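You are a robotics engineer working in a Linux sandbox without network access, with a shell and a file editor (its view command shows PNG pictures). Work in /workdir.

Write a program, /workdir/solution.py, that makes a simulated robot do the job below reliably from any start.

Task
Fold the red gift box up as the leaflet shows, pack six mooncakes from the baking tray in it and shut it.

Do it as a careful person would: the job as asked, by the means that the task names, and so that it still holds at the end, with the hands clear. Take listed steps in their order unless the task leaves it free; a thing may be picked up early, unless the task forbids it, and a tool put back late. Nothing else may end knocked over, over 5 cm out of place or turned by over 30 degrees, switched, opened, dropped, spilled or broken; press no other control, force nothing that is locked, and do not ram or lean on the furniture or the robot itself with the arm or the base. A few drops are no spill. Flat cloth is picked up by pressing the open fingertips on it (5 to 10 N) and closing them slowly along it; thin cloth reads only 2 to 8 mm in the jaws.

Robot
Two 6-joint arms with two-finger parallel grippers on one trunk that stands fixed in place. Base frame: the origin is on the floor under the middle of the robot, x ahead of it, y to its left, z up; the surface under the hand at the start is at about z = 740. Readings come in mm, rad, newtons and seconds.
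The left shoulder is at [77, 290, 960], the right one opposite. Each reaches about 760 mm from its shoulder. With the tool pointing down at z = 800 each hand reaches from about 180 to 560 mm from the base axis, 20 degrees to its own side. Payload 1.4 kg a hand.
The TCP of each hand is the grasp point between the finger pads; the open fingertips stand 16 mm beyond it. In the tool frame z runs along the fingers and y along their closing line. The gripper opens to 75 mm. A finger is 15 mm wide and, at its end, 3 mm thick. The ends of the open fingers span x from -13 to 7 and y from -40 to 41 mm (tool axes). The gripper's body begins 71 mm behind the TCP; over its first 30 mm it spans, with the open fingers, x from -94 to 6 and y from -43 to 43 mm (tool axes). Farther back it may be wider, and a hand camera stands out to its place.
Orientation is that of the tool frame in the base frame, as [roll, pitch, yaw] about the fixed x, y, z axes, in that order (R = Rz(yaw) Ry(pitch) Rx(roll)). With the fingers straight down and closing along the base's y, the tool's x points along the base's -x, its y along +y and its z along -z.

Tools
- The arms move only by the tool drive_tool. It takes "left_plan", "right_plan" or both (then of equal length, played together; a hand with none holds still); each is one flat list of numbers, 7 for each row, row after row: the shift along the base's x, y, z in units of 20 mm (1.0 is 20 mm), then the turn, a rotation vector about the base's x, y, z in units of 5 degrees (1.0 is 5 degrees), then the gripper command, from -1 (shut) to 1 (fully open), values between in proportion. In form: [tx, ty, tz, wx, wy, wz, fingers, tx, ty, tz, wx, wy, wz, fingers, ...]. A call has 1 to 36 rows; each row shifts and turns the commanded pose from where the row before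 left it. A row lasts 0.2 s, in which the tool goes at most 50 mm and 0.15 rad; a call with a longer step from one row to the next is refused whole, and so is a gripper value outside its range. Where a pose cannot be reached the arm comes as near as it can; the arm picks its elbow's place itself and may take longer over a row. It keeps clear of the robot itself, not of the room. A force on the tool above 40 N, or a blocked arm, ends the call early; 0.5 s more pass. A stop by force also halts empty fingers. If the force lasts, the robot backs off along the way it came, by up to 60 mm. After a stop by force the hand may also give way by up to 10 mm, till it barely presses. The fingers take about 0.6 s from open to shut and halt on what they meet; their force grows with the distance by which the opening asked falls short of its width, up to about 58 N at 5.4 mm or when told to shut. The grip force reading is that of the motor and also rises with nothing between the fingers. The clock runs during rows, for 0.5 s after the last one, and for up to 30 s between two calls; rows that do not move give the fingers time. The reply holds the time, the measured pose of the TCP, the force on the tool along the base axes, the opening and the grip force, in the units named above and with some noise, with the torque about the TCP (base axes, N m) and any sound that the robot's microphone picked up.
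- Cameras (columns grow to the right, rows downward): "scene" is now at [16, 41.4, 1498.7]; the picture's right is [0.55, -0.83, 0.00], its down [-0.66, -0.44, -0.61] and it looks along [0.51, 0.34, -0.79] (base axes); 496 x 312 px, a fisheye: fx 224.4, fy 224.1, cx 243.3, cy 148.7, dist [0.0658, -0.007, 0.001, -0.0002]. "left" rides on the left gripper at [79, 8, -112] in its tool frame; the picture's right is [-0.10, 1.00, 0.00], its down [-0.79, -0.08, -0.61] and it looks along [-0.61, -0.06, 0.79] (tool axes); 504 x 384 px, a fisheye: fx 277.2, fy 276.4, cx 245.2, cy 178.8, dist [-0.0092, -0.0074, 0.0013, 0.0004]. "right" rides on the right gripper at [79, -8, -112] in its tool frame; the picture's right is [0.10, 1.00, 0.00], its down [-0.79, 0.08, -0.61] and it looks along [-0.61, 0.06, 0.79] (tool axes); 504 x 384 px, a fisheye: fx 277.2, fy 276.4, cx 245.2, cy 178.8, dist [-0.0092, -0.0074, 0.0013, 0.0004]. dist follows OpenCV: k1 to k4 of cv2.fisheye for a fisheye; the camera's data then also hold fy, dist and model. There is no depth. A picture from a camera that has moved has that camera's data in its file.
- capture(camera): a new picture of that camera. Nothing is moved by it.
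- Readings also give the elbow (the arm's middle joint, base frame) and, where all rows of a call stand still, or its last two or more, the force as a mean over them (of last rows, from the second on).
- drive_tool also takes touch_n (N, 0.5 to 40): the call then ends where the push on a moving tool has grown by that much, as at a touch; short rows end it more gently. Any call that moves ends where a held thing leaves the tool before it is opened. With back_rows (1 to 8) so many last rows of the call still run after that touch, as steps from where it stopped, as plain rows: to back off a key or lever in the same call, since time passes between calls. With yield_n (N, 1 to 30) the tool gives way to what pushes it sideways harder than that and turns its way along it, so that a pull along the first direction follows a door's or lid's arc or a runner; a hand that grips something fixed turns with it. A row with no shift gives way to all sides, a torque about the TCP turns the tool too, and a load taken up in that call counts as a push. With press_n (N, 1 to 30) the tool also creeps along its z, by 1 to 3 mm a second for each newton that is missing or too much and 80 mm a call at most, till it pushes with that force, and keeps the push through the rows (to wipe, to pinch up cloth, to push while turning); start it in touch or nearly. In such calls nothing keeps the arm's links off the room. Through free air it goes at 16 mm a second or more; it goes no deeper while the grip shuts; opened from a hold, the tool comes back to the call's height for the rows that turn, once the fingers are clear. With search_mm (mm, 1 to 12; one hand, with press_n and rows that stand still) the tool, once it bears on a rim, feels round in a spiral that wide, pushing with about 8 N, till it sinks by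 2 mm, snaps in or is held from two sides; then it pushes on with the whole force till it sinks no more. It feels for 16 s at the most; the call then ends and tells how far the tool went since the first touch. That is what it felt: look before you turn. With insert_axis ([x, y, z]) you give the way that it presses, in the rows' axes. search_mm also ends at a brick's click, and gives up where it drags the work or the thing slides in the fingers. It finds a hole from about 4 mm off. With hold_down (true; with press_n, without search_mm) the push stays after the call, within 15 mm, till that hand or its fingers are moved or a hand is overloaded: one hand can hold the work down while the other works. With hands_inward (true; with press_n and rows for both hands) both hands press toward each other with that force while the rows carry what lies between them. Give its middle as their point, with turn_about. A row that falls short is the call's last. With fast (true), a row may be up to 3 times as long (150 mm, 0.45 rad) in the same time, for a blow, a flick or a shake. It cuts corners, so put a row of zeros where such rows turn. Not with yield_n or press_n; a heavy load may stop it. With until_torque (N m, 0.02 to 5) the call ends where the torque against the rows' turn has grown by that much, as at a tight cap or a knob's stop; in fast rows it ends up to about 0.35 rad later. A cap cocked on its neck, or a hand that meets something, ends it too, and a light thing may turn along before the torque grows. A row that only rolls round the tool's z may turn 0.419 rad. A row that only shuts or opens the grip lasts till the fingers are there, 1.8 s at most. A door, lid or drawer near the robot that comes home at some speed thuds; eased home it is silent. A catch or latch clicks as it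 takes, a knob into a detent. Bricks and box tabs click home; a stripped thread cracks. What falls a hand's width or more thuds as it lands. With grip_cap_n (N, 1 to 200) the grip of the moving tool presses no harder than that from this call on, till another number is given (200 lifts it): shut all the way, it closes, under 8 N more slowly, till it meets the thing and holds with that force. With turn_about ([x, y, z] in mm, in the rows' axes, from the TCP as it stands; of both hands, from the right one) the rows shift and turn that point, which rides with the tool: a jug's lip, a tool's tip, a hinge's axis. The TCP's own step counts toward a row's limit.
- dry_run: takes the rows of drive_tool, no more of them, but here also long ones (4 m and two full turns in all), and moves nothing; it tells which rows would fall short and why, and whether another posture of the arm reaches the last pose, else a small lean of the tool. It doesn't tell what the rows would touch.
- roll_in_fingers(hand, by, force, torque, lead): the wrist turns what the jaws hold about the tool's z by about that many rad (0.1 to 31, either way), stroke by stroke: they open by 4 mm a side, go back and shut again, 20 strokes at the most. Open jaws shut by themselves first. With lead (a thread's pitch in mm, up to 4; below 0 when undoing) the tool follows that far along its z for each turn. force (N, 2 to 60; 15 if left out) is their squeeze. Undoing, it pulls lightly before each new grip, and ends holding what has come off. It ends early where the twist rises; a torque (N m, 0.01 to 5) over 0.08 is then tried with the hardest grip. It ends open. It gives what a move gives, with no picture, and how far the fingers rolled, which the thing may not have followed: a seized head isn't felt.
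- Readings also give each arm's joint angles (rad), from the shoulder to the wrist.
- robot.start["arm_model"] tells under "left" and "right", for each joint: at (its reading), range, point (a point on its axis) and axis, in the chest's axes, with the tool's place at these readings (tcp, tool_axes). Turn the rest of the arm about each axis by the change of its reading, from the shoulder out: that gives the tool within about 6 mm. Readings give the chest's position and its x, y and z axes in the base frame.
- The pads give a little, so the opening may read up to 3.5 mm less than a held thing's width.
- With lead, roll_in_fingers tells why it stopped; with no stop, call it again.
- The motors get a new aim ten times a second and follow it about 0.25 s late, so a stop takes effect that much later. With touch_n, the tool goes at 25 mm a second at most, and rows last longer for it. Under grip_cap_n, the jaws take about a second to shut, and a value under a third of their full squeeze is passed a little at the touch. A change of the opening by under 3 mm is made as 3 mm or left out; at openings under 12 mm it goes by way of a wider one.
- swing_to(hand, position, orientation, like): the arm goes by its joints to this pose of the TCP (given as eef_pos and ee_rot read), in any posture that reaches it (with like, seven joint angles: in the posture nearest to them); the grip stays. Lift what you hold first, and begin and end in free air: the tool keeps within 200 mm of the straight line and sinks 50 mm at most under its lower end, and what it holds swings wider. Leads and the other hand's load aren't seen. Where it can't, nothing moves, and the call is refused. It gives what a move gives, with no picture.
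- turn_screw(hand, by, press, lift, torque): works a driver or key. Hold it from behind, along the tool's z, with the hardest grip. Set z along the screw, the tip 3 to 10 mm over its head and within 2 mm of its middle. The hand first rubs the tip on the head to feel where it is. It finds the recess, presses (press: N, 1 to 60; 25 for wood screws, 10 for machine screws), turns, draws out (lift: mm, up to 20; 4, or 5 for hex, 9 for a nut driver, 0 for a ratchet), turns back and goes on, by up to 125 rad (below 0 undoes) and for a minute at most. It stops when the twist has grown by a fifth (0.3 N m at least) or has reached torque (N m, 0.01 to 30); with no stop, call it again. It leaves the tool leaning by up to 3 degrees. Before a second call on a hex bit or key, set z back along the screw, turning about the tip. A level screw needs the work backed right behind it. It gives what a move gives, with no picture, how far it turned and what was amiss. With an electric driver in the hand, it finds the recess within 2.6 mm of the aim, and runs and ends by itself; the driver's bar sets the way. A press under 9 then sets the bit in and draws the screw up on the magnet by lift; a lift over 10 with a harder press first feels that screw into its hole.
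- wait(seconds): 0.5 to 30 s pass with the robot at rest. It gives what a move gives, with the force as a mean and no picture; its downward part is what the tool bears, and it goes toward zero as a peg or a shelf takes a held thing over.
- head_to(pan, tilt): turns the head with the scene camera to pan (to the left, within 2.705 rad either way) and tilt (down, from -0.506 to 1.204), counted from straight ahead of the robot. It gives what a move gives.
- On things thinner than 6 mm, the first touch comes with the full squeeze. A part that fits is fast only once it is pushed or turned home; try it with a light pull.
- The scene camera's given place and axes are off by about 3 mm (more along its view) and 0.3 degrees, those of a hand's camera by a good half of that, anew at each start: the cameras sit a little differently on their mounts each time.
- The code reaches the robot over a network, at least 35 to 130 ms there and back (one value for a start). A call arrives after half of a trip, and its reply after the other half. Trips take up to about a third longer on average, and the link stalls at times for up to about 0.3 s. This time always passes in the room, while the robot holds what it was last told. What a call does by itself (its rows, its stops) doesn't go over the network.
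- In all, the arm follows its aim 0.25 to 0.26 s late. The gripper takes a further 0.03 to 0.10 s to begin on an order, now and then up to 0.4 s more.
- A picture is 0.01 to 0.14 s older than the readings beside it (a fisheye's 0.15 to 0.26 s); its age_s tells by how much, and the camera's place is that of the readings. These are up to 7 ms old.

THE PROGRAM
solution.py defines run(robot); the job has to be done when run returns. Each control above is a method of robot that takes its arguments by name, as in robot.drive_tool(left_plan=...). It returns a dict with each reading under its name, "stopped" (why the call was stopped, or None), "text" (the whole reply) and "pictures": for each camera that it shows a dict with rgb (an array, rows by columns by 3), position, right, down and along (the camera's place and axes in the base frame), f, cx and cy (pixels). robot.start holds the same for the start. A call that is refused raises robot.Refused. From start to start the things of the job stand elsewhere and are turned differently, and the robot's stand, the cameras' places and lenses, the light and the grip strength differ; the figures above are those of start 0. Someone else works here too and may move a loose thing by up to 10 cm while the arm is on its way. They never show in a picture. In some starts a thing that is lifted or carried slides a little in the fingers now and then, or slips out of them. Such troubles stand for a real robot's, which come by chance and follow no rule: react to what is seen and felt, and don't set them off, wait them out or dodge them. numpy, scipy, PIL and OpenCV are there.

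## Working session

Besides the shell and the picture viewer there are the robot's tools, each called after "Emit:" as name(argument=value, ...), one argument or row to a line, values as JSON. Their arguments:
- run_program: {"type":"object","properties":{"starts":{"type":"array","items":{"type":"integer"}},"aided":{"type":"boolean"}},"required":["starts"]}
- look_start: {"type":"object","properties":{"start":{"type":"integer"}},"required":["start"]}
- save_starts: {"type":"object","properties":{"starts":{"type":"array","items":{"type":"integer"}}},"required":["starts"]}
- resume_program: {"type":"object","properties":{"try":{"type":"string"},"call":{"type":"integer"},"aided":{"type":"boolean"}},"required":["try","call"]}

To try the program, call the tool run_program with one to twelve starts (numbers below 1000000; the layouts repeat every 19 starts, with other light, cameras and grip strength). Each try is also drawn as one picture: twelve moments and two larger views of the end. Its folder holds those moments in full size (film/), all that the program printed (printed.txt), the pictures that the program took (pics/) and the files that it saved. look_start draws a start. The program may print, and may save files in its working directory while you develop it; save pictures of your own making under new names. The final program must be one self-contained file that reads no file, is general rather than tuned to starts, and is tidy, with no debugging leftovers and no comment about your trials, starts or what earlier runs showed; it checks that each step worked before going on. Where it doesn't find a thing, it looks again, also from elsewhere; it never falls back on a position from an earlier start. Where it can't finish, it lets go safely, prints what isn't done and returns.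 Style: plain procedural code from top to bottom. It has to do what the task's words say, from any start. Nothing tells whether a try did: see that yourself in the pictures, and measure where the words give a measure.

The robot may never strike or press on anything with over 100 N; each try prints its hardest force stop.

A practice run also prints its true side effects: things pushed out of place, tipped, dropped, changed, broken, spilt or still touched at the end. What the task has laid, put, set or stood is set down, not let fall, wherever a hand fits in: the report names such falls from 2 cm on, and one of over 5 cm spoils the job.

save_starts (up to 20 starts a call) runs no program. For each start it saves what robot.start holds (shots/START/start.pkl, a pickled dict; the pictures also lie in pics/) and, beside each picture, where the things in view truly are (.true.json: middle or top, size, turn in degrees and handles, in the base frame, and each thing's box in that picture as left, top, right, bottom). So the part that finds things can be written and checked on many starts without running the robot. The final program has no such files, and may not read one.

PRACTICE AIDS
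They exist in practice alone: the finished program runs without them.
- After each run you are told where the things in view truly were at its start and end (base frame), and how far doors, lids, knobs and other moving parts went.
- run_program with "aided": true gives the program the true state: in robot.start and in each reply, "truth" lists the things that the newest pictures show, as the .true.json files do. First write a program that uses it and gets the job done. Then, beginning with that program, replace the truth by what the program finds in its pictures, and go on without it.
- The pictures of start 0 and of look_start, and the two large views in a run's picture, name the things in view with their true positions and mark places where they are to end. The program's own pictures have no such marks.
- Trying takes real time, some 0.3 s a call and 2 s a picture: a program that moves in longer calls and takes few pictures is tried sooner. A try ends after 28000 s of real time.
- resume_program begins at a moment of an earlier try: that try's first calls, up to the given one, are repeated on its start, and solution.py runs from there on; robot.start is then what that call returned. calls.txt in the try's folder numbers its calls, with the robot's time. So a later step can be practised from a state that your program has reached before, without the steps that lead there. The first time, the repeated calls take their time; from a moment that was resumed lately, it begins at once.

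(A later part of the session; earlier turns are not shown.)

```bash
cd /workdir/src; cat p6_strokes.py
```

```text
# ---------------------------------------------------------------- strokes

RESTS = {"left": pose(turn(Z, 25) @ DOWN, (280, 410, 1000)), "right": pose(turn(Z, -5) @ DOWN, (300, -320, 1000))}
SIDES = {"left": 1, "right": -1}
HELD = ("table", *PANELS)
STIFFNESS = 1.1      # N mm that it takes to fold 1 mm of crease
CREASE_LENGTHS = {"side": 147, "ear": 46, "front": 203, "top": 198, "inner": 198, "back": 203, "lid": 194, "flap": 184, "wing": 131}


def moment(crease):
    return STIFFNESS * CREASE_LENGTHS[crease.split()[-1]]


def pointing(along, closing):
    """The tool's orientation with its fingers along one direction, closing as nearly as can be along another."""
    z = unit(along)
    x = unit(np.cross(closing, z))
    return np.column_stack([x, np.cross(z, x), z])


def on_box(rot, point, place, gap, push=(0, 0, 0), **more):
    """A waypoint given in the box frame: this point of the tool is to be at that place.  rot may be an array of them."""
    box, tool = box_pose(), np.tile(np.eye(4), (*rot.shape[:-2], 1, 1))
    tool[..., :3, :3], tool[..., :3, 3] = rot, place - rot @ point
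    return step_to(box @ tool, gap, np.array(push, float) @ box[:3, :3].T, **more)


def backed_off(point, by, speed=140):
    """A waypoint in free air, shifted from another."""
    return step_to(shifted(point.tool, by), point.gap, speed=speed, angles=point.angles)


def lowest_corner(rot, y):
    """The point of a fingertip's edge, this far from the tool's middle, that is nearest to the table."""
    return np.array([-6 * np.clip(8 * rot[2, 0], -1, 1), y, TIP])


def with_children(crease):
    return [crease] + [name for child, p in PANELS.items() if p.parent == crease for name in with_children(child)]


def panel_at(panel, angles):
    return panel_poses({**bends(), **angles})[panel]


def lever(crease, angles, place):
    """How a place of the box moves as a crease bends, in mm for each rad."""
    frame = panel_at(crease, angles)
    return np.cross(frame[:3, :3] @ PANELS[crease].axis, place - carry(frame, PANELS[crease].pivot))


def hold_path(spot, rot, force, brace, flattened):
    """Press a panel onto the table with the shut fingers, which may flatten some creases."""
    def at(z, push=(0, 0, 0), **more):
        return on_box(rot, lowest_corner(rot, 0), np.r_[spot, z], 0, push, angles=flattened, **more)
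    return [at(100), at(12, speed=60 if flattened else 100), at(CARD, speed=30), at(CARD, -force * Z, speed=60), at(CARD, np.r_[brace, -force], speed=60)]


FLOOR_SPOTS = [(u, v) for u in (-42, 0, 42) for v in (-66, 0, 66)]


def holds(force, best, brace=(0, 0), spots=FLOOR_SPOTS, **flattened):
    """Ways to hold the box down, near the best spot if there is room."""
    leans = [(0, 0)] + [(lean, way) for lean in (14, 28, 40) for way in range(0, 360, 45)]
    return [(np.hypot(u - best[0], v - best[1]) / 12 + (lean / 12) ** 2,
             partial(hold_path, (u, v), turn(turn(Z, way)[0], lean) @ turn(Z, spin) @ DOWN, force, brace, flattened))
            for u, v in spots for lean, way in leans for spin in range(0, 360, 45)]


def in_wall(wall, spot):
    """The middle of an upright wall's thickness at a spot of the blank.  The front wall is double."""
    return carry(panel_at(wall, {wall: 90}), np.r_[spot, CARD / 2 + 3.5 * (wall == "front")])


def wall_grips(walls, pitches):
    """Ways to pinch one of these upright walls from above: cost, wall, spot and the tool's orientation."""
    grips = []
    for wall in walls:
        s = SIDES.get(wall.split()[0], 0)
        spots, across = ([(u, s * 118) for u in (-35, -10, 15, 35)], Y) if s else ([(-94, v) for v in (-60, -20, 20, 60)], X)
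        grips += [((pitch / 18) ** 2, wall, spot, turn(across, pitch) @ pointing(-Z, flip * across)) for spot in spots for pitch in pitches for flip in (1, -1)]
    return grips


def standing_walls():
    angles = bends()
    return [name + " side" for name in SIDES if angles[name + " side"] > 60] + ["front"] * int(angles["top"] + angles["inner"] > 170)


def clamp_path(wall, spot, rot, force):
    """Pinch a standing wall, which sets it upright, and press the box onto the table by it."""
    place = in_wall(wall, spot)

    def at(gap, back=0, push=(0, 0, 0), **more):
        return on_box(rot, (TIP + back) * Z, place, gap, push, **more)
    return [at(50, 85), at(50, speed=70, then=partial(squeeze, force=200, seconds=0)), at(0), at(0, 0, -force * Z, speed=60, angles={wall: 90})]


def clamps(force):
    """Ways to hold the box by a wall."""
    return [(cost, partial(clamp_path, wall, spot, rot, force)) for cost, wall, spot, rot in wall_grips(standing_walls(), range(-36, 37, 12))]


def lift_path(crease, panel, rim, inward, rot, squeeze, top):
    """Start a crease: the pad of one finger slides along the table against a panel's cut edge and takes it up by
    friction.  If the panel does not hang on the crease, the whole blank tilts up about it."""
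    gap, down, hinge = 34, -6 * Z, PANELS[crease]
    sense = 1 if panel in with_children(crease) else -1
    pad = lowest_corner(rot, -np.sign(rot[:, 1] @ inward) * gap / 2)
    rim = carry(panel_at(panel, {}), np.r_[rim, 0]) * (1, 1, 0)
    pull = 1.8 * moment(crease) / np.linalg.norm(lever(crease, {}, rim))

    def at(place, push=(0, 0, 0), along=0, **more):
        return on_box(turn(hinge.axis, sense * along) @ rot, pad, place, gap, push, **more)

    def raised(angle, share):
        bend = about(hinge.pivot, hinge.axis, sense * angle)
        changes = tipped(crease, angle) if sense < 0 else {crease: angle}
        push = squeeze * bend[:3, :3] @ inward + share * pull * bend[:3, 2]
        return at(carry(bend, rim), push, 0.85 * max(angle - 8, 0), speed=40 + 1.5 * angle, angles=changes)
    outside, rest = rim - 6 * inward, 0.5 * (top - 20)
    path = [at(outside + 70 * Z), at(outside + 9 * Z, speed=100), at(outside - Z, speed=25),
            at(outside, down, speed=40, then=partial(rests_on, level=0)),
            at(rim, down + 3 * inward, speed=25), at(rim, down + (squeeze + 1) * inward, speed=40)]
    path += [raised(angle, min(angle / 10, 1)) for angle in (0, 3, 8, 16, 24, 32, top)]
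    path[-1].then = partial(keep_still, seconds=1)
    path += [raised(angle, 0) for angle in np.linspace(top, rest, 4)[1:]]
    loose = backed_off(path[-1], -14 * box_pose()[:3, :3] @ inward, 40)
    return path + [loose, backed_off(loose, 60 * Z)]


def lifts(crease, rims, squeeze, top):
    """Ways to start a crease, at any of these places: cost, panel, place on its rim, and the direction onto it."""
    return [(cost + (pitch / 14) ** 2,
             partial(lift_path, crease, panel, rim, inward, turn(np.cross(inward, Z), 11) @ turn(inward, pitch) @ pointing(-Z, flip * inward), squeeze, top))
            for cost, panel, rim, inward in rims for pitch in range(-40, 41, 10) for flip in (1, -1)]


def tipped(crease, angle, raised=0):
    """What changes when the box tips up about a crease whose panel stays on the table."""
    hinge = PANELS[crease]
    middle = carry(box_pose() @ about(hinge.pivot, hinge.axis, -angle), np.zeros(3)) + raised * Z
    return {crease: angle, **dict(zip(("roll", "pitch", "x", "y", "z"), (*(-angle * hinge.axis[:2]), *middle)))}


def tilt_path(crease, wall, spot, rot, top):
    """Start a crease with the table's help: pinch a side wall hard and tip the box up about the crease."""
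    hinge, place = PANELS[crease], in_wall(wall, spot)

    def at(angle, gap, back=0, **more):
        bend, raised = about(hinge.pivot, hinge.axis, -angle), min(angle / 4, 5)
        changes = {**tipped(crease, angle, raised), wall: 90}
        return on_box(bend[:3, :3] @ rot, (TIP + back) * Z, carry(bend, place) + raised * Z, gap, angles=changes, **more)
    path = [at(0, 44, 90), at(0, 44, speed=70, then=partial(squeeze, force=200, seconds=0))]
    path += [at(angle, 0, speed=70) for angle in np.linspace(0, top, 6)[1:]]
    path[-1].then = partial(keep_still, seconds=3)
    path += [at(angle, 0, speed=70) for angle in np.linspace(top, 0, 5)[1:]]
    path += [at(0, 44), at(0, 44, 75)]
    path[-1].angles = {crease: 0.55 * (top - 20)}
    return path


def contact(crease, panel, angles, rim, inward, rot, overlap, finger=0):
    """Where a fingertip must be to bear on a panel's outer face, reaching over a place of its rim, and the force that
    folds the crease from there.  A finger that stands steeper than the panel bears on the rim with its flank."""
    def part(vectors, direction, least):
        return np.maximum(vectors @ direction, least)[..., None]
    frame = panel_at(panel, angles)
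    edge, normal, across, along = carry(frame, np.r_[rim, 0]), frame[:3, 2], frame[:3, :3] @ inward, rot[..., 2]
    steep = part(along, -normal, 0)
    way = np.where(steep, along, across)
    tip = edge + way * np.minimum(overlap / np.hypot(steep, part(way, across, 0.4)), (edge[2] - 1.5) / part(way, -Z, 0.01))
    press = unit(normal * part(along, across, 0.05) + across * steep)
    used = FINGER * finger >= abs(finger) if finger else FINGER != 0
    points = (HAND_CENTRES[used] - TIP * Z) @ np.swapaxes(rot, -1, -2) + (tip - edge)[..., None, :]
    depths = [(points @ d + HAND_RADII[used]) / part(press, d, 0.01) for d in (normal, across)]
    tip = tip - press * np.minimum(*depths).max(-1, keepdims=True)
    push = unit(press + 0.35 * normal)
    arm = (lever(crease, angles, np.where(steep, edge, tip)) * push).sum(-1, keepdims=True)
    return tip, push * np.minimum(moment(crease) / np.maximum(arm, 1), 9)


def overhang(rot, normal):
    """By how much the shut fingers, 29 mm up, stand out beyond their tips in a direction."""
    reach = (normal @ rot) @ HAND_CENTRES.T + HAND_RADII
    return reach[..., HAND_CENTRES[:, 2] == -13].max(-1) - reach[..., HAND_CENTRES[:, 2] == 15].max(-1)


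def sweep_path(crease, panel, rim, inward, overlap, course, hold, rest, by_tip, rots):
    """Fold a crease by pushing a panel with the shut fingers through a course of angles; then let it spring back.
    Each waypoint has its own orientation.  by_tip asks that the fingers' flanks stay off the panel's rim."""
    rots = iter(rots)

    def at(angles, share=1, away=0, up=0, **more):
        rot = next(rots)
        tip, push = contact(crease, panel, angles, rim, inward, rot, overlap)
        tip = tip - away * unit(push * (1, 1, 0.2))
        tip[..., 2] = np.maximum(tip[..., 2], 1 + 6 * abs(rot[..., 2, 0])) + up
        normal = panel_at(panel, angles)[:3, 2]
        askew = np.degrees(np.arccos(np.clip(unit(push) @ normal, -1, 1)))
        cost = share * (np.maximum(overhang(rot, normal) + 3, 0) / 1.8 if by_tip else askew / 10) ** 2
        return on_box(rot, TIP * Z, tip, 0, share * push, angles=angles, cost=cost, **more)
    path = [at(course[0], 0, 12, up, speed=speed) for up, speed in ((80, 140), (45, 140), (10, 140), (0, 40))]
    path += [at(course[0], 0.5, speed=40)] + [at(angles, speed=70, guessed=True) for angles in course[1:] + course[-1:]]
    path[-1].then = partial(keep_still, seconds=hold)
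    path += [at(angles, 0, speed=90) for angles in course[-2::-1] if angles[crease] > rest + 10]
    return path + [at({**course[-1], crease: rest}, 0, 12, up, speed=speed) for up, speed in ((0, 90), (35, 140), (70, 140))]


def keep_still(hand, seconds):
    if seconds:
        take_reply(S.robot.wait(seconds=seconds)); S.calls += 1; S.last = S.now; log('wait', tstr())


def sweeps(crease, panel, rims, lean, overlap, course, hold, rest):
    """Ways to push a panel over: the fingers lean in across the rim, with their flat side first if they can."""
    choices = []
    for cost, rim, inward, toward in rims:
        for pitch in range(-36, 37, 12):
            for spin in (0, 25, -25, 50, -50):
                for flip in (1, -1):
                    rot = turn(np.cross(toward, Z), lean) @ turn(toward, pitch) @ turn(Z, spin) @ pointing(-Z, flip * toward)
                    if rot[:, 0] @ toward > -0.2:
                        choices.append((cost + (pitch / 14) ** 2 + (spin / 16) ** 2, partial(sweep_path, crease, panel, rim, inward, overlap, course, hold, rest, False, repeat(rot))))
    return choices


def course_of(crease, end, **fixed):
    start = bends()[crease]
    return [{**fixed, crease: angle} for angle in np.linspace(start, end, int(abs(end - start) / 16) + 2)]


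def roll_path(creases, panel, rim, inward, rot, course):
    """Fold a panel over with the leading finger.  The other finger comes to stand just behind the panel it hangs on."""
    base = PANELS[creases[0]].parent
    back = panel_at(base, course[-1])
    face, normal = carry(back, PANELS[creases[0]].pivot * (1, 1, 0)), back[:3, 2]
    finger, standing = np.sign(rot[:, 1] @ normal), next(iter(course[0]))

    def at(angles, share=1, away=0, **more):
        fold = sum(angles.get(c, 0) for c in creases)
        crease = creases[-1] if angles.get(creases[-1], 0) > 0 else creases[0] if fold > 0 else standing
        tip, push = contact(crease, panel, angles, rim, inward, rot, np.interp(angles[standing], (25, 70), (24, 19)), finger)
        tip = tip - away * unit(push)
        gap = np.interp(fold, (15, 75), (14, 62)) if fold < 91 else min((tip - face) @ normal + np.interp(fold, (90, 120), (22, 10)), 62)
        push = push - (fold > 91) * (push @ normal) * normal
        return on_box(rot, np.array([0, finger * gap / 2, TIP]), tip, gap, share * push, angles=angles, **more)
    first = at(course[0], 0, 14, speed=60)
    return [backed_off(first, -60 * first.tool[:3, 2]), first, at(course[0], 0.4, speed=60)] + [at(angles, speed=60, guessed=True) for angles in course[1:]]


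def lock_path(v, rot, course):
    """Roll the front wall over the ears, squeeze its inner wall upright and press the top so that the tabs click."""
    locked = {"front": 90, "top": 90, "inner": 90}

    def at(u, z, gap, down=0, angles=locked, **more):
        return on_box(rot, TIP * Z, np.array([u, v, z]), gap, -down * Z, angles=angles, **more)
    path = roll_path(("top", "inner"), "inner", (-179, v), X, rot, course)
    path[-1].then = partial(set_opening, gap=27)
    path += [at(-66.5, z, 27, 11, {**locked, "inner": 60}, speed=40) for z in (30, 10)]
    path[-1].then = squeeze_home
    path += [at(-73, 10, 30, speed=40), at(-73, 68, 30, then=partial(set_opening, gap=0))]
    return path + [at(-73, 54, 0, speed=30), at(-73, 54, 0, 20, speed=50, then=partial(keep_still, seconds=0.5)), at(-73, 54, 0), at(-73, 85, 0)]


def squeeze_home(hand):
    """Squeeze the double wall until its two layers meet; between squeezes the fingers slide deeper."""
    for _ in range(4):
        squeeze(hand, 200, 0)
        gap = S.now[hand + "_finger_gap"]
        if gap < 10.5:
            return set_opening(hand, 20)
        set_opening(hand, gap + 9)
        go(hand, step_to(S.goal[hand].tool, push=S.goal[hand].push - 3 * Z))
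    return False


def set_opening(hand, gap):
    send({hand: [(S.aim[hand], gap)] * 3}, grip_cap_n=200)


def squeeze(hand, force, seconds):
    """Shut the fingers with this force where the hand is."""
    send({hand: [(S.aim[hand], 0)] * 7}, grip_cap_n=force)
    keep_still(hand, seconds)


def twist_path(crease, panel, spot, rot, course, hold, opening, slip=0):
    """Pinch a panel at a spot and carry it through a course of a crease's angles, then back to where it will rest.
    rot is the tool's orientation as it would be on the flat blank.  With slip, the pinch is light, and the panel makes
    that share of its turn between the fingers."""
    grasp, rest = pose(rot, np.r_[spot, CARD / 2] - TIP * rot[:, 2]), max(0.55 * (course[-1] - 12), bends()[crease])
    axis = (box_pose() @ panel_at(crease, {}))[:3, :3] @ PANELS[crease].axis

    def at(angle, gap, back=0, **more):
        tool = nudged(box_pose() @ panel_at(panel, {crease: angle}) @ grasp, np.r_[0, 0, 0, -slip * (angle - course[0]) * axis])
        return step_to(shifted(tool, -back * tool[:3, 2]), gap, angles={crease: angle}, **more)
    path = [at(course[0], opening, 70), at(course[0], opening, speed=70, then=partial(squeeze, force=9 if slip else 200, seconds=0))]
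    path += [at(angle, 0) for angle in course[1:]]
    path[-1].then = partial(keep_still, seconds=hold)
    return path + [at(angle, 0) for angle in np.linspace(course[-1], rest, 6)[1:]] + [at(rest, 30), at(rest, 30, 60)]


def shift_path(wall, spot, rot, target):
    """Slide the box to another pose (x, y, yaw), pinching a standing wall at this spot; rot is the tool's in the wall's frame."""
    grasp = panel_at(wall, {}) @ pose(rot, np.r_[spot, CARD / 2] - TIP * rot[:, 2])

    def at(share, gap, back=0, **more):
        changes = {name: S.mean[SHAPE.index(name)] * (1 - share) + share * value for name, value in zip(("x", "y", "yaw"), target)}
        return step_to(box_pose(shape_with(changes)[BOX]) @ grasp @ pose(place=-back * Z), gap, angles=changes, **more)
    path = [at(0, 44, 90), at(0, 44, speed=70, then=partial(squeeze, force=15, seconds=0))]
    return path + [at(share, 0, speed=60) for share in (0.25, 0.5, 0.75, 1)] + [at(1, 44), at(1, 44, 80)]


CAKE_GRIP = 3.0
SLOTS = [(32, 57), (32, -57), (34, 0), (-26, 57), (-26, -57), (-28, 0)]


def over_cake(rot, foot, gap, up=0, **more):
    """A waypoint with the fingers round a cake that stands on this point (base frame), or so far above that."""
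    tool = np.tile(np.eye(4), (*rot.shape[:-2], 1, 1))
    tool[..., :3, :3], tool[..., :3, 3] = rot, foot + (15 + up) * Z - 10 * rot[..., 2]
    return step_to(tool, gap, **more)


def cake_path(name, slot, first, second):
    """Take a cake with the first orientation and set it into a slot of the box with the second."""
    start, end = S.cakes[name], carry(box_pose(), (*slot, CARD))
    swing, way, carried = to_rotvec(second @ first.T), np.linalg.norm(end - start), partial(over_cake, gap=0, held=CAKE_WIDTH)
    path = [over_cake(first, start, 72, 75), over_cake(first, start, 66, 32, speed=80, then=settle),
            over_cake(first, start, 66, speed=50, then=take_cake), carried(first, start, up=38, speed=70)]
    for t in np.linspace(0, 1, 7)[1:]:
        foot = start + t * (end - start)
        outside = np.max(np.abs(carry(inverse(box_pose()), foot)[:2]) - (80, 103))
        path.append(carried(from_rotvec(t * swing) @ first, foot, up=38 if outside > 35 + way / 6 else 64, speed=130))
    path[-1].then = settle
    return path + [carried(second, end, up=30, speed=60), carried(second, end, up=-1, speed=35, then=release_cake),
                   over_cake(second, end, 56, 30, speed=60), over_cake(second, end, 56, 80)]


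def take_cake(hand):
    squeeze(hand, CAKE_GRIP, 0.5)
    return abs(S.now[hand + "_finger_gap"] - CAKE_WIDTH) < 8


def release_cake(hand):
    send({hand: [(S.aim[hand], 56)] * 5})
```

```bash
cd /workdir/src; cat p7_steps.py dev.py xc.py build.sh; cat ../last.sh ../sum.sh
```

```text
# ---------------------------------------------------------------- the steps of the job

def go_to_rest(hand):
    travel(hand, RESTS[hand], 75)


def carry_out(choices, touched, hold_choices=None):
    """Plan a stroke, hold the box with the other hand if it takes that, make the stroke and take both hands away."""
    cost, hand, stroke, hold = choose(choices, ("table", *touched), hold_choices)
    log('PLAN', show((cost, hand, stroke, hold)))
    if hand is None:
        raise Failed("no pose of the hands fits")
    if hold:
        travel(other(hand), hold()[0].tool, hold()[0].gap)
        look(other(hand))
        holding = hold()
        follow(other(hand), holding)
        before = bends()
        for name, value in holding[-1].angles.items():
            expect(name, value, 2)
        box_may_have_moved(3)
    travel(hand, stroke()[0].tool, stroke()[0].gap)
    if not (hold and "back" in holding[-1].angles):
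        look(hand)
    path = stroke()
    allowed(hand, path)
    done = follow(hand, path)
    if not done:
        raise Failed("stopped")
    if hold:
        go(other(hand), *[step_to(p.tool, p.gap, speed=80) for p in holding[-2::-1]])
        for name in holding[-1].angles:
            expect(name, before[name], 4)
    for name, value in path[-1].angles.items():
        if hold and name in holding[-1].angles: continue
        if name in CREASES or name in ('x', 'y', 'yaw') and not hold:
            expect(name, value, 8)
    box_may_have_moved(3)
    cheat()
    look(hand)
    for each in (hand, other(hand))[:1 + bool(hold)]:
        go_to_rest(each)
    look("scene")
    cheat()


def side_lift_job(name):
    s, far = SIDES[name], other(name) + " side"
    rims = [(abs(u) / 20, far, (u, -s * 151.2), s * Y) for u in (0, -45, 45)]
    return lifts(name + " side", rims, 7 if bends()[far] < 6 else 4, 40), list(PANELS), holds(18, (0, 126 * s), (0, -2 * s), [(u, 126 * s) for u in (0, -35, 35)])


def side_sweep_job(name):
    s, crease = SIDES[name], name + " side"
    rims = [(abs(u) / 20, (u, s * 151.2), -s * Y, -s * Y) for u in (0, -45, 45)]
    return sweeps(crease, crease, rims, 30, 14, course_of(crease, 155), 10, 88), with_children(crease), holds(20, (0, -66 * s), (0, 2 * s))


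def ear_job(name, end, top, wait=0):
    s, e, crease = SIDES[name], -1 if end == "front" else 1, f"{name} {end} ear"
    stroke = partial(sweep_path, crease, crease, (e * 123, s * 143), -s * Y, 29, course_of(crease, top), wait, 0.57 * top, True)
    return steered(stroke, ("table", crease, end)), [crease, end], holds(14, (0, -66 * s)) + [(cost + 6, hold) for cost, hold in clamps(8)]


def tilt_job(crease, tops):
    walls = [name + " side" for name in SIDES]
    choices = [(cost / 2 + (tops[0] - top) / 2, partial(tilt_path, crease, wall, spot, rot, top))
               for top in tops for cost, wall, spot, rot in wall_grips(walls, range(-56, 57, 7))]
    return choices, [*walls, "floor"], None


def front_roll_job():
    course = course_of("front", 90) + [{"front": 90, "top": min(b, 90), "inner": max(b - 90, 0)} for b in range(15, 121, 15)]
    choices = [(abs(v) / 30 + (pitch / 14) ** 2 + (lean / 6) ** 2,
                partial(lock_path, v, turn(Y, -lean) @ turn(X, pitch) @ pointing(-Z, flip * X), course))
               for v in (0, -28, 28) for pitch in range(-36, 37, 12) for lean in (0, 8, -8) for flip in (1, -1)]
    return choices, [*with_children("front"), "left front ear", "right front ear", "floor"], clamps(12)


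def lid_spots(s):
    return [(u, v * s) for u in (145, 185, 225) for v in (-60, -10, 40, 75)]


def wing_start_job(name):
    s, wing = SIDES[name], name + " wing"
    choices = [((105 - top) / 4 + ((pitch - 10) / 25) ** 2 + abs(u - 225) / 15,
                partial(twist_path, wing, wing, (u, s * 111), turn(Z, s * pitch) @ pointing(-s * Y, flip * Z), np.linspace(45, top, 4), 1, 75))
               for top in (105, 90, 75) for u in (210, 228) for pitch in range(-10, 51, 10) for flip in (1, -1)]
    return choices, with_children("back"), None


def wing_sweep_job(name, top=165):
    s, crease = SIDES[name], name + " wing"
    stroke = partial(sweep_path, crease, crease, (200, s * 138.6), -s * Y, 14, course_of(crease, top, back=0), 5, 0.57 * top, False)
    return steered(stroke, ("table", crease, "lid")), [crease, "lid"], holds(18, (200, -10 * s), (0, 2 * s), lid_spots(s), back=0)


def back_job():
    course = np.linspace(bends()["back"], 90, 7)
    choices = [(6 * slip + (pitch / 20) ** 2 + (225 - u) / 15,
                partial(twist_path, "back", name + " wing", (u, s * 114), turn(Z, s * pitch) @ pointing(-s * Y, flip * Z), course, 3, 44, slip))
               for name, s in SIDES.items() for u in (205, 225) for pitch in range(-30, 31, 10) for flip in (1, -1) for slip in (0.25, 0.45, 0.65)]
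    return choices, with_children("back"), holds(15, (0, 0)) + clamps(8)


def shift_job(target):
    locked = bends()["inner"] > 80
    walls = [("front", (-98, v), X) for v in (0, -60, 60)] if locked else [(n + " side", (u, s * 122), -s * Y) for n, s in (("left", 1), ("right", -1)) for u in (0, -40, 40) if bends()[n + " side"] > 50]
    choices = [((pitch / 18) ** 2, partial(shift_path, wall, spot, turn(Z, pitch) @ pointing(inward, flip * Z), target))
               for wall, spot, inward in walls for pitch in range(-45, 46, 15) for flip in (1, -1)]
    return choices, ['left side', 'right side'] if not locked else with_children('front'), None


def flap_job():
    grips = [(pitch, v) for pitch in range(-100, 101, 10) for v in ((-68, -30, 30, 68) if abs(pitch) < 40 else (68 * np.sign(pitch),))]
    choices = [((100 - top) / 3 + start / 15,
                partial(twist_path, "flap", "flap", (288, v), turn(Z, pitch) @ pointing(-X, flip * Z), np.linspace(start, top, 5), 0, 60 + start / 3))
               for top in (100, 90, 80) for start in (0, 25, 45) for pitch, v in grips for flip in (1, -1)]
    return choices, with_children("back"), None


def cake_job(name, slot):
    choices, touched = [], [name, "tray", *(panel for panel in PANELS if panel not in with_children("lid"))]
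    for lean in range(-32, 49, 8):
        rots = np.array([turn(Z, yaw) @ turn(Y, -lean) @ DOWN for yaw in range(0, 360, 10)])
        for hand in HANDS:
            ends = [fitting(hand, over_cake(rots, foot, gap), ("table", *touched)) for foot, gap in ((S.cakes[name], 66), (carry(box_pose(), (*slot, CARD)), 56))]
            firsts, seconds = (index[np.argsort(tight + np.abs(q[:, 4] - 45) / 20)[:3]] for index, _, tight, _, q in ends)
            choices += [((lean / 16) ** 2, partial(cake_path, name, slot, rots[a], rots[b])) for a in firsts for b in seconds]
    return choices, touched, None

# ---------------------------------------------------------------- development only
import pickle, os
np.set_printoptions(precision=1, suppress=True, linewidth=220)
LOG = open('log.txt', 'w')
TRUE_NAMES = {'front wall': 'front', 'wall top': 'top', 'inner wall': 'inner', 'back wall': 'back', 'lid': 'lid', 'left lid wing': 'left wing', 'right lid wing': 'right wing'}
def log(*a):
    print(*a, file=LOG, flush=True)
def truth(reply=None):
    out = {}
    for t in (reply or S.last).get('truth', []):
        n = t['name']
        if n == 'red gift box': out['box'] = (*t['centre'], t['yaw'] + 90, t['tilt'])
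        elif n.startswith('red gift box ') and 'now' in t:
            n = n[13:]; n = TRUE_NAMES.get(n, n)
            out[n if n in CREASES else 'flap'] = t['now']
    return out
def short(n): return ''.join(w[0] for w in n.split()) if ' ' in n else n
def tstr():
    t = truth()
    return ' '.join(f"{short(k)}={np.round(v).astype(int)}" for k, v in t.items() if k == 'box' or abs(v - (S.seen.get(k, 0))) >= 1.5 or (S.goal['left'] and k in S.goal['left'].angles) or (S.goal['right'] and k in S.goal['right'].angles))
S.calls = 0; S.shots = 0; S.seen = {}
def notes(a): return [l[:120] for l in a['text'].split('\n') if not l.startswith(('time', 'left_', 'right_', 'chest', 'head pan', 'left joints', 'right joints')) and l.strip()]
def trace(kind, a, b):
    if kind == 'drive':
        S.calls += 1; S.last = a; B = inverse(box_pose())
        for h in b:
            tip = carry(B @ tool_pose(h), TIP * Z); g = S.goal[h]
            e = tip - carry(B @ g.tool, TIP * Z) if g else 0
            log(f"#{S.calls} t={a['time']:.0f} {h[0]} tip", tip, 'e', e, [round(v) for k, v in g.angles.items() if k in CREASES] if g else '', 'F', B[:3, :3] @ a[h + '_contact_force'], 'gap', a[h + '_finger_gap'], a[h + '_grip_force'], a['stopped'] or '', '|', tstr(), notes(a) or '')
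    elif kind == 'picture':
        S.calls += 1; S.last = a
    elif kind == 'fit':
        fit, view = a, b; S.shots += 1
        im = cv2.resize(view.rgb[:, :, ::-1], None, fx=2, fy=2, interpolation=cv2.INTER_CUBIC)
        cs, _ = cv2.findContours(view.hidden.astype(np.uint8), cv2.RETR_LIST, cv2.CHAIN_APPROX_NONE)
        cv2.drawContours(im, [c * 2 for c in cs], -1, (200, 100, 0), 1)
        if fit is not None:
            for p, ok in zip(fit.pixels, fit.agree): cv2.circle(im, tuple(np.round(2 * p + .5).astype(int)), 1, (0, 255, 0) if ok else (0, 255, 255), -1)
            log(f"#{S.calls} look {view.name} n={len(fit.agree)} ok={fit.agree.mean():.2f} chi={fit.surprise:.0f} box", (S.mean[BOX] + fit.y[6:12])[[0, 1, 5]], ' '.join(f'{short(k)}={v:.0f}' for k, v in zip(CREASES, S.mean[BENDS] + fit.y[12:]) if abs(v - S.seen.get(k, 0)) > 3), '|', tstr())
        cv2.putText(im, f'#{S.calls}', (5, 25), 0, .8, (0, 255, 255), 2)
        cv2.imwrite(f'v{S.calls:03d}_{view.name}.jpg', im)
def save_state(name):
    pickle.dump({k: v for k, v in vars(S).items() if k not in ('robot', 'view')}, open(f'state_{name}.pkl', 'wb')); log('STATE', name, 'after call', S.calls)
def load_state(robot, path):
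    vars(S).update(pickle.load(open(path, 'rb'))); S.robot = robot; S.stepwise = 0; S.seen = bends(); S.blocks = {}; S.things = {k: (*v, False)[:3] for k, v in S.things.items()}

def show(best):
    c,h,st,ho=best
    if h is None: return 'NONE'
    d=lambda r: f"z{np.round(r[:,2],1)}x{np.round(r[:,0],1)}"
    rot=box_pose()[:3,:3].T@st()[2].tool[:3,:3]
    rim=[tuple(map(int,a)) for a in st.args if isinstance(a,tuple) and len(a)==2 and not isinstance(a[0],str)]
    return f"{c:4.0f} {st.func.__name__[:-5]} {h[0]} {rim[0] if rim else ''} {d(rot)}" + (f" hold {ho.args[:1+(ho.func is clamp_path)]} {d(ho.args[1+(ho.func is clamp_path)])}" if ho else '')
def cheat():
    t = truth(); S.seen.update(t)
    for k, v in t.items():
        if k != 'box' and abs(bends()[k] - v) > 3: log('  cheat', k, round(bends()[k]), v); expect(k, v, 2)
def things_from_truth(reply):
    S.things, S.cakes = {}, {}
    for t in reply.get('truth', []):
        if t['name'] == 'baking tray': S.things['tray'] = block(pose(turn(Z, t['yaw']), t['centre']), t['size'])
        if t['name'] == 'mooncake': place_cake(f'cake {len(S.cakes)}', np.array(t['centre']) - 12.5 * Z)
def place_cake(name, foot):
    S.cakes[name] = foot; S.things[name] = block(pose(place=foot + 12.5 * Z), (49, 49, 25), True)
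def hand_rot(hand, place, lean, spin=0, roll=0):
    d = np.asarray(place)[:2] - S.arm[hand].points[0][:2]
    return turn(Z, np.degrees(np.arctan2(d[1], d[0]))) @ turn(Y, -lean) @ turn(X, roll) @ turn(Z, spin) @ DOWN
def calibrate(robot):
    begin(robot); things_from_truth(robot.start)
    move({h: [step_to(RESTS[h], 75, speed=200)] for h in HANDS})
    take_reply(robot.head_to(pan=0.35, tilt=1.1)); S.calls += 1
    view = take_picture('scene'); log('search', search_box(view), S.mean[BOX])
    fit = fit_box(view); trace('fit', fit, view); accept(fit)
    for hand, views in [('left', [(0, 0, 130, 5, 0, 0), (-30, 20, 80, 15, 45, 10), (0, 0, 60, 15, -35, -15)]), ('right', [(-30, -60, 130, 25, 0, 0), (-30, -50, 80, 35, -50, 10), (-30, -50, 60, 30, 30, -15)])]:
        for u, v, z, lean, spin, roll in views:
            p = carry(box_pose(), (u, v, z))
            travel(hand, pose(hand_rot(hand, p, lean, spin, roll), p), 75)
            look(hand)
        go_to_rest(hand)
    look('scene')
def peek(cam='scene'):
    S.last = S.robot.capture(camera=cam); S.calls += 1; log('peek', tstr())
def do(name, job):
    log('=====', name)
    carry_out(*job); save_state(name)
def guarded(f):
    def run(robot):
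        import traceback
        try: f(robot)
        except Exception: log(traceback.format_exc()[-900:]); peek()
    return run
def spring(hand):
    """force from the joints' deflection, box frame, with friction taken off in the sense last moved"""
    arm, q = S.arm[hand], read_joints(hand)
    tool, points, axes = chain(arm, q)
    J = np.cross(axes, carry(tool, TIP * Z) - points) / 1000
    d = joints_for(arm, S.aim[hand]) - q
    f = np.linalg.lstsq(J * GIVE[:, None] / LAG[:, None], (d - LAG * S.sense[hand]) / LAG, rcond=None)[0]
    return box_pose()[:3, :3].T @ f
STEPS = [('ll', lambda: side_lift_job('left')), ('rl', lambda: side_lift_job('right')), ('ls', lambda: side_sweep_job('left')), ('rs', lambda: side_sweep_job('right')),
         ('lbe', lambda: ear_job('left', 'back', 156, 2)), ('lfe', lambda: ear_job('left', 'front', 160, 3)), ('rfe', lambda: ear_job('right', 'front', 160, 3)),
         ('fl', lambda: tilt_job('front', (68, 60))), ('fr', front_roll_job),
         ('shift', lambda: shift_job((340, 150, 10))), ('rbe', lambda: ear_job('right', 'back', 156, 2)), 
         ('bl', lambda: tilt_job('back', (66, 58, 50, 42))), ('lwl', lambda: wing_start_job('left')), ('rwl', lambda: wing_start_job('right')), ('lws', lambda: wing_sweep_job('left')), ('rws', lambda: wing_sweep_job('right')),
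         ('bs', back_job), ('bs2', back_job), ('shift2', lambda: shift_job((340, 130, 32))), ('flap', flap_job)]
def steps(robot, state, first, last, watch=()):
    load_state(robot, '/workdir/runs/' + state + '.pkl'); S.watch = watch
    names = [n for n, _ in STEPS]
    for name, job in STEPS[names.index(first):names.index(last) + 1]:
        S.stepwise = name in getattr(S, 'watch', ())
        do(name, job())
        t = truth()
        if name in ('ll', 'rl', 'fl', 'bl') and t.get({'ll': 'left side', 'rl': 'right side', 'fl': 'front', 'bl': 'back'}[name], 9) < 4: raise Failed('lift')
def pack(robot, slots=SLOTS):
    things_from_truth(pickle.load(open('/workdir/tmp/truth2.pkl', 'rb')))
    look('scene')
    for slot in slots:
        B = inverse(box_pose())
        for n in list(S.cakes): del S.things[n], S.cakes[n]
        for c in find_cakes(S.view): place_cake(f'cake {len(S.cakes)}', c)
        log('seen', [np.round(carry(B, c)[:2]).astype(int).tolist() for c in S.cakes.values()])
        name = min((n for n in S.cakes if np.abs(carry(B, S.cakes[n])[:2]).max() > 110), key=lambda n: np.linalg.norm(carry(B, S.cakes[n])))
        log('=====', name, slot)
        for _ in range(3):
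            c, touched, _h = cake_job(name, slot)
            cost, hand, stroke, _h = choose(c, ('table', *touched)); log('PLAN', show((cost, hand, stroke, None)))
            travel(hand, stroke()[0].tool, 72); look(hand)
            near = min(find_cakes(S.view), key=lambda c: np.linalg.norm(c - S.cakes[name])); off = near - S.cakes[name]; log('off', off)
            place_cake(name, near)
            if np.linalg.norm(off) < 12: break
        if not follow(hand, stroke()): raise Failed('stopped')
        go_to_rest(hand); look('scene')
        log('cakes', [np.round(carry(inverse(box_pose()), t['centre'])).astype(int).tolist()[:2] for t in S.last['truth'] if t['name'] == 'mooncake'])
    place_cake(name, carry(box_pose(), (*slot, CARD)))
    S.view = None; save_state('packed')
#!/bin/bash
cd /workdir/src; cat p1_base.py p2_belief.py p3_move.py p4_vision.py $( ls p[5-8]_*.py 2>/dev/null ) dev.py "$@" > ../solution.py; python3 -m py_compile ../solution.py
#!/bin/bash
cd /workdir/runs; d=$(ls -d */ | tail -1); echo $d; cat ${d}log.txt ${d}printed.txt 2>/dev/null | sed 's/ gap \([0-9.]*\) \([0-9.]*\)/ g\1,\2/; s/box=\[\([^]]*\)\]/\1/; s/  */ /g' | cut -c1-${1:-230}
#!/bin/bash
cd /workdir; d=${2:-$(ls -d runs/* | tail -1)}; echo $d; grep -E "PLAN|DRY|^wait|STATE|cheat|look scene|Error|Failed|stop|blocked|force|line |heard|left the tool|NOTE" $d/log.txt | sed 's/box=\[\([^]]*\)\]/\1/; s/ cam \[[^]]*\]//; s/  */ /g; s/\[ /[/g; s/\. / /g' | cut -c1-230 | tail -${1:-70}
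```

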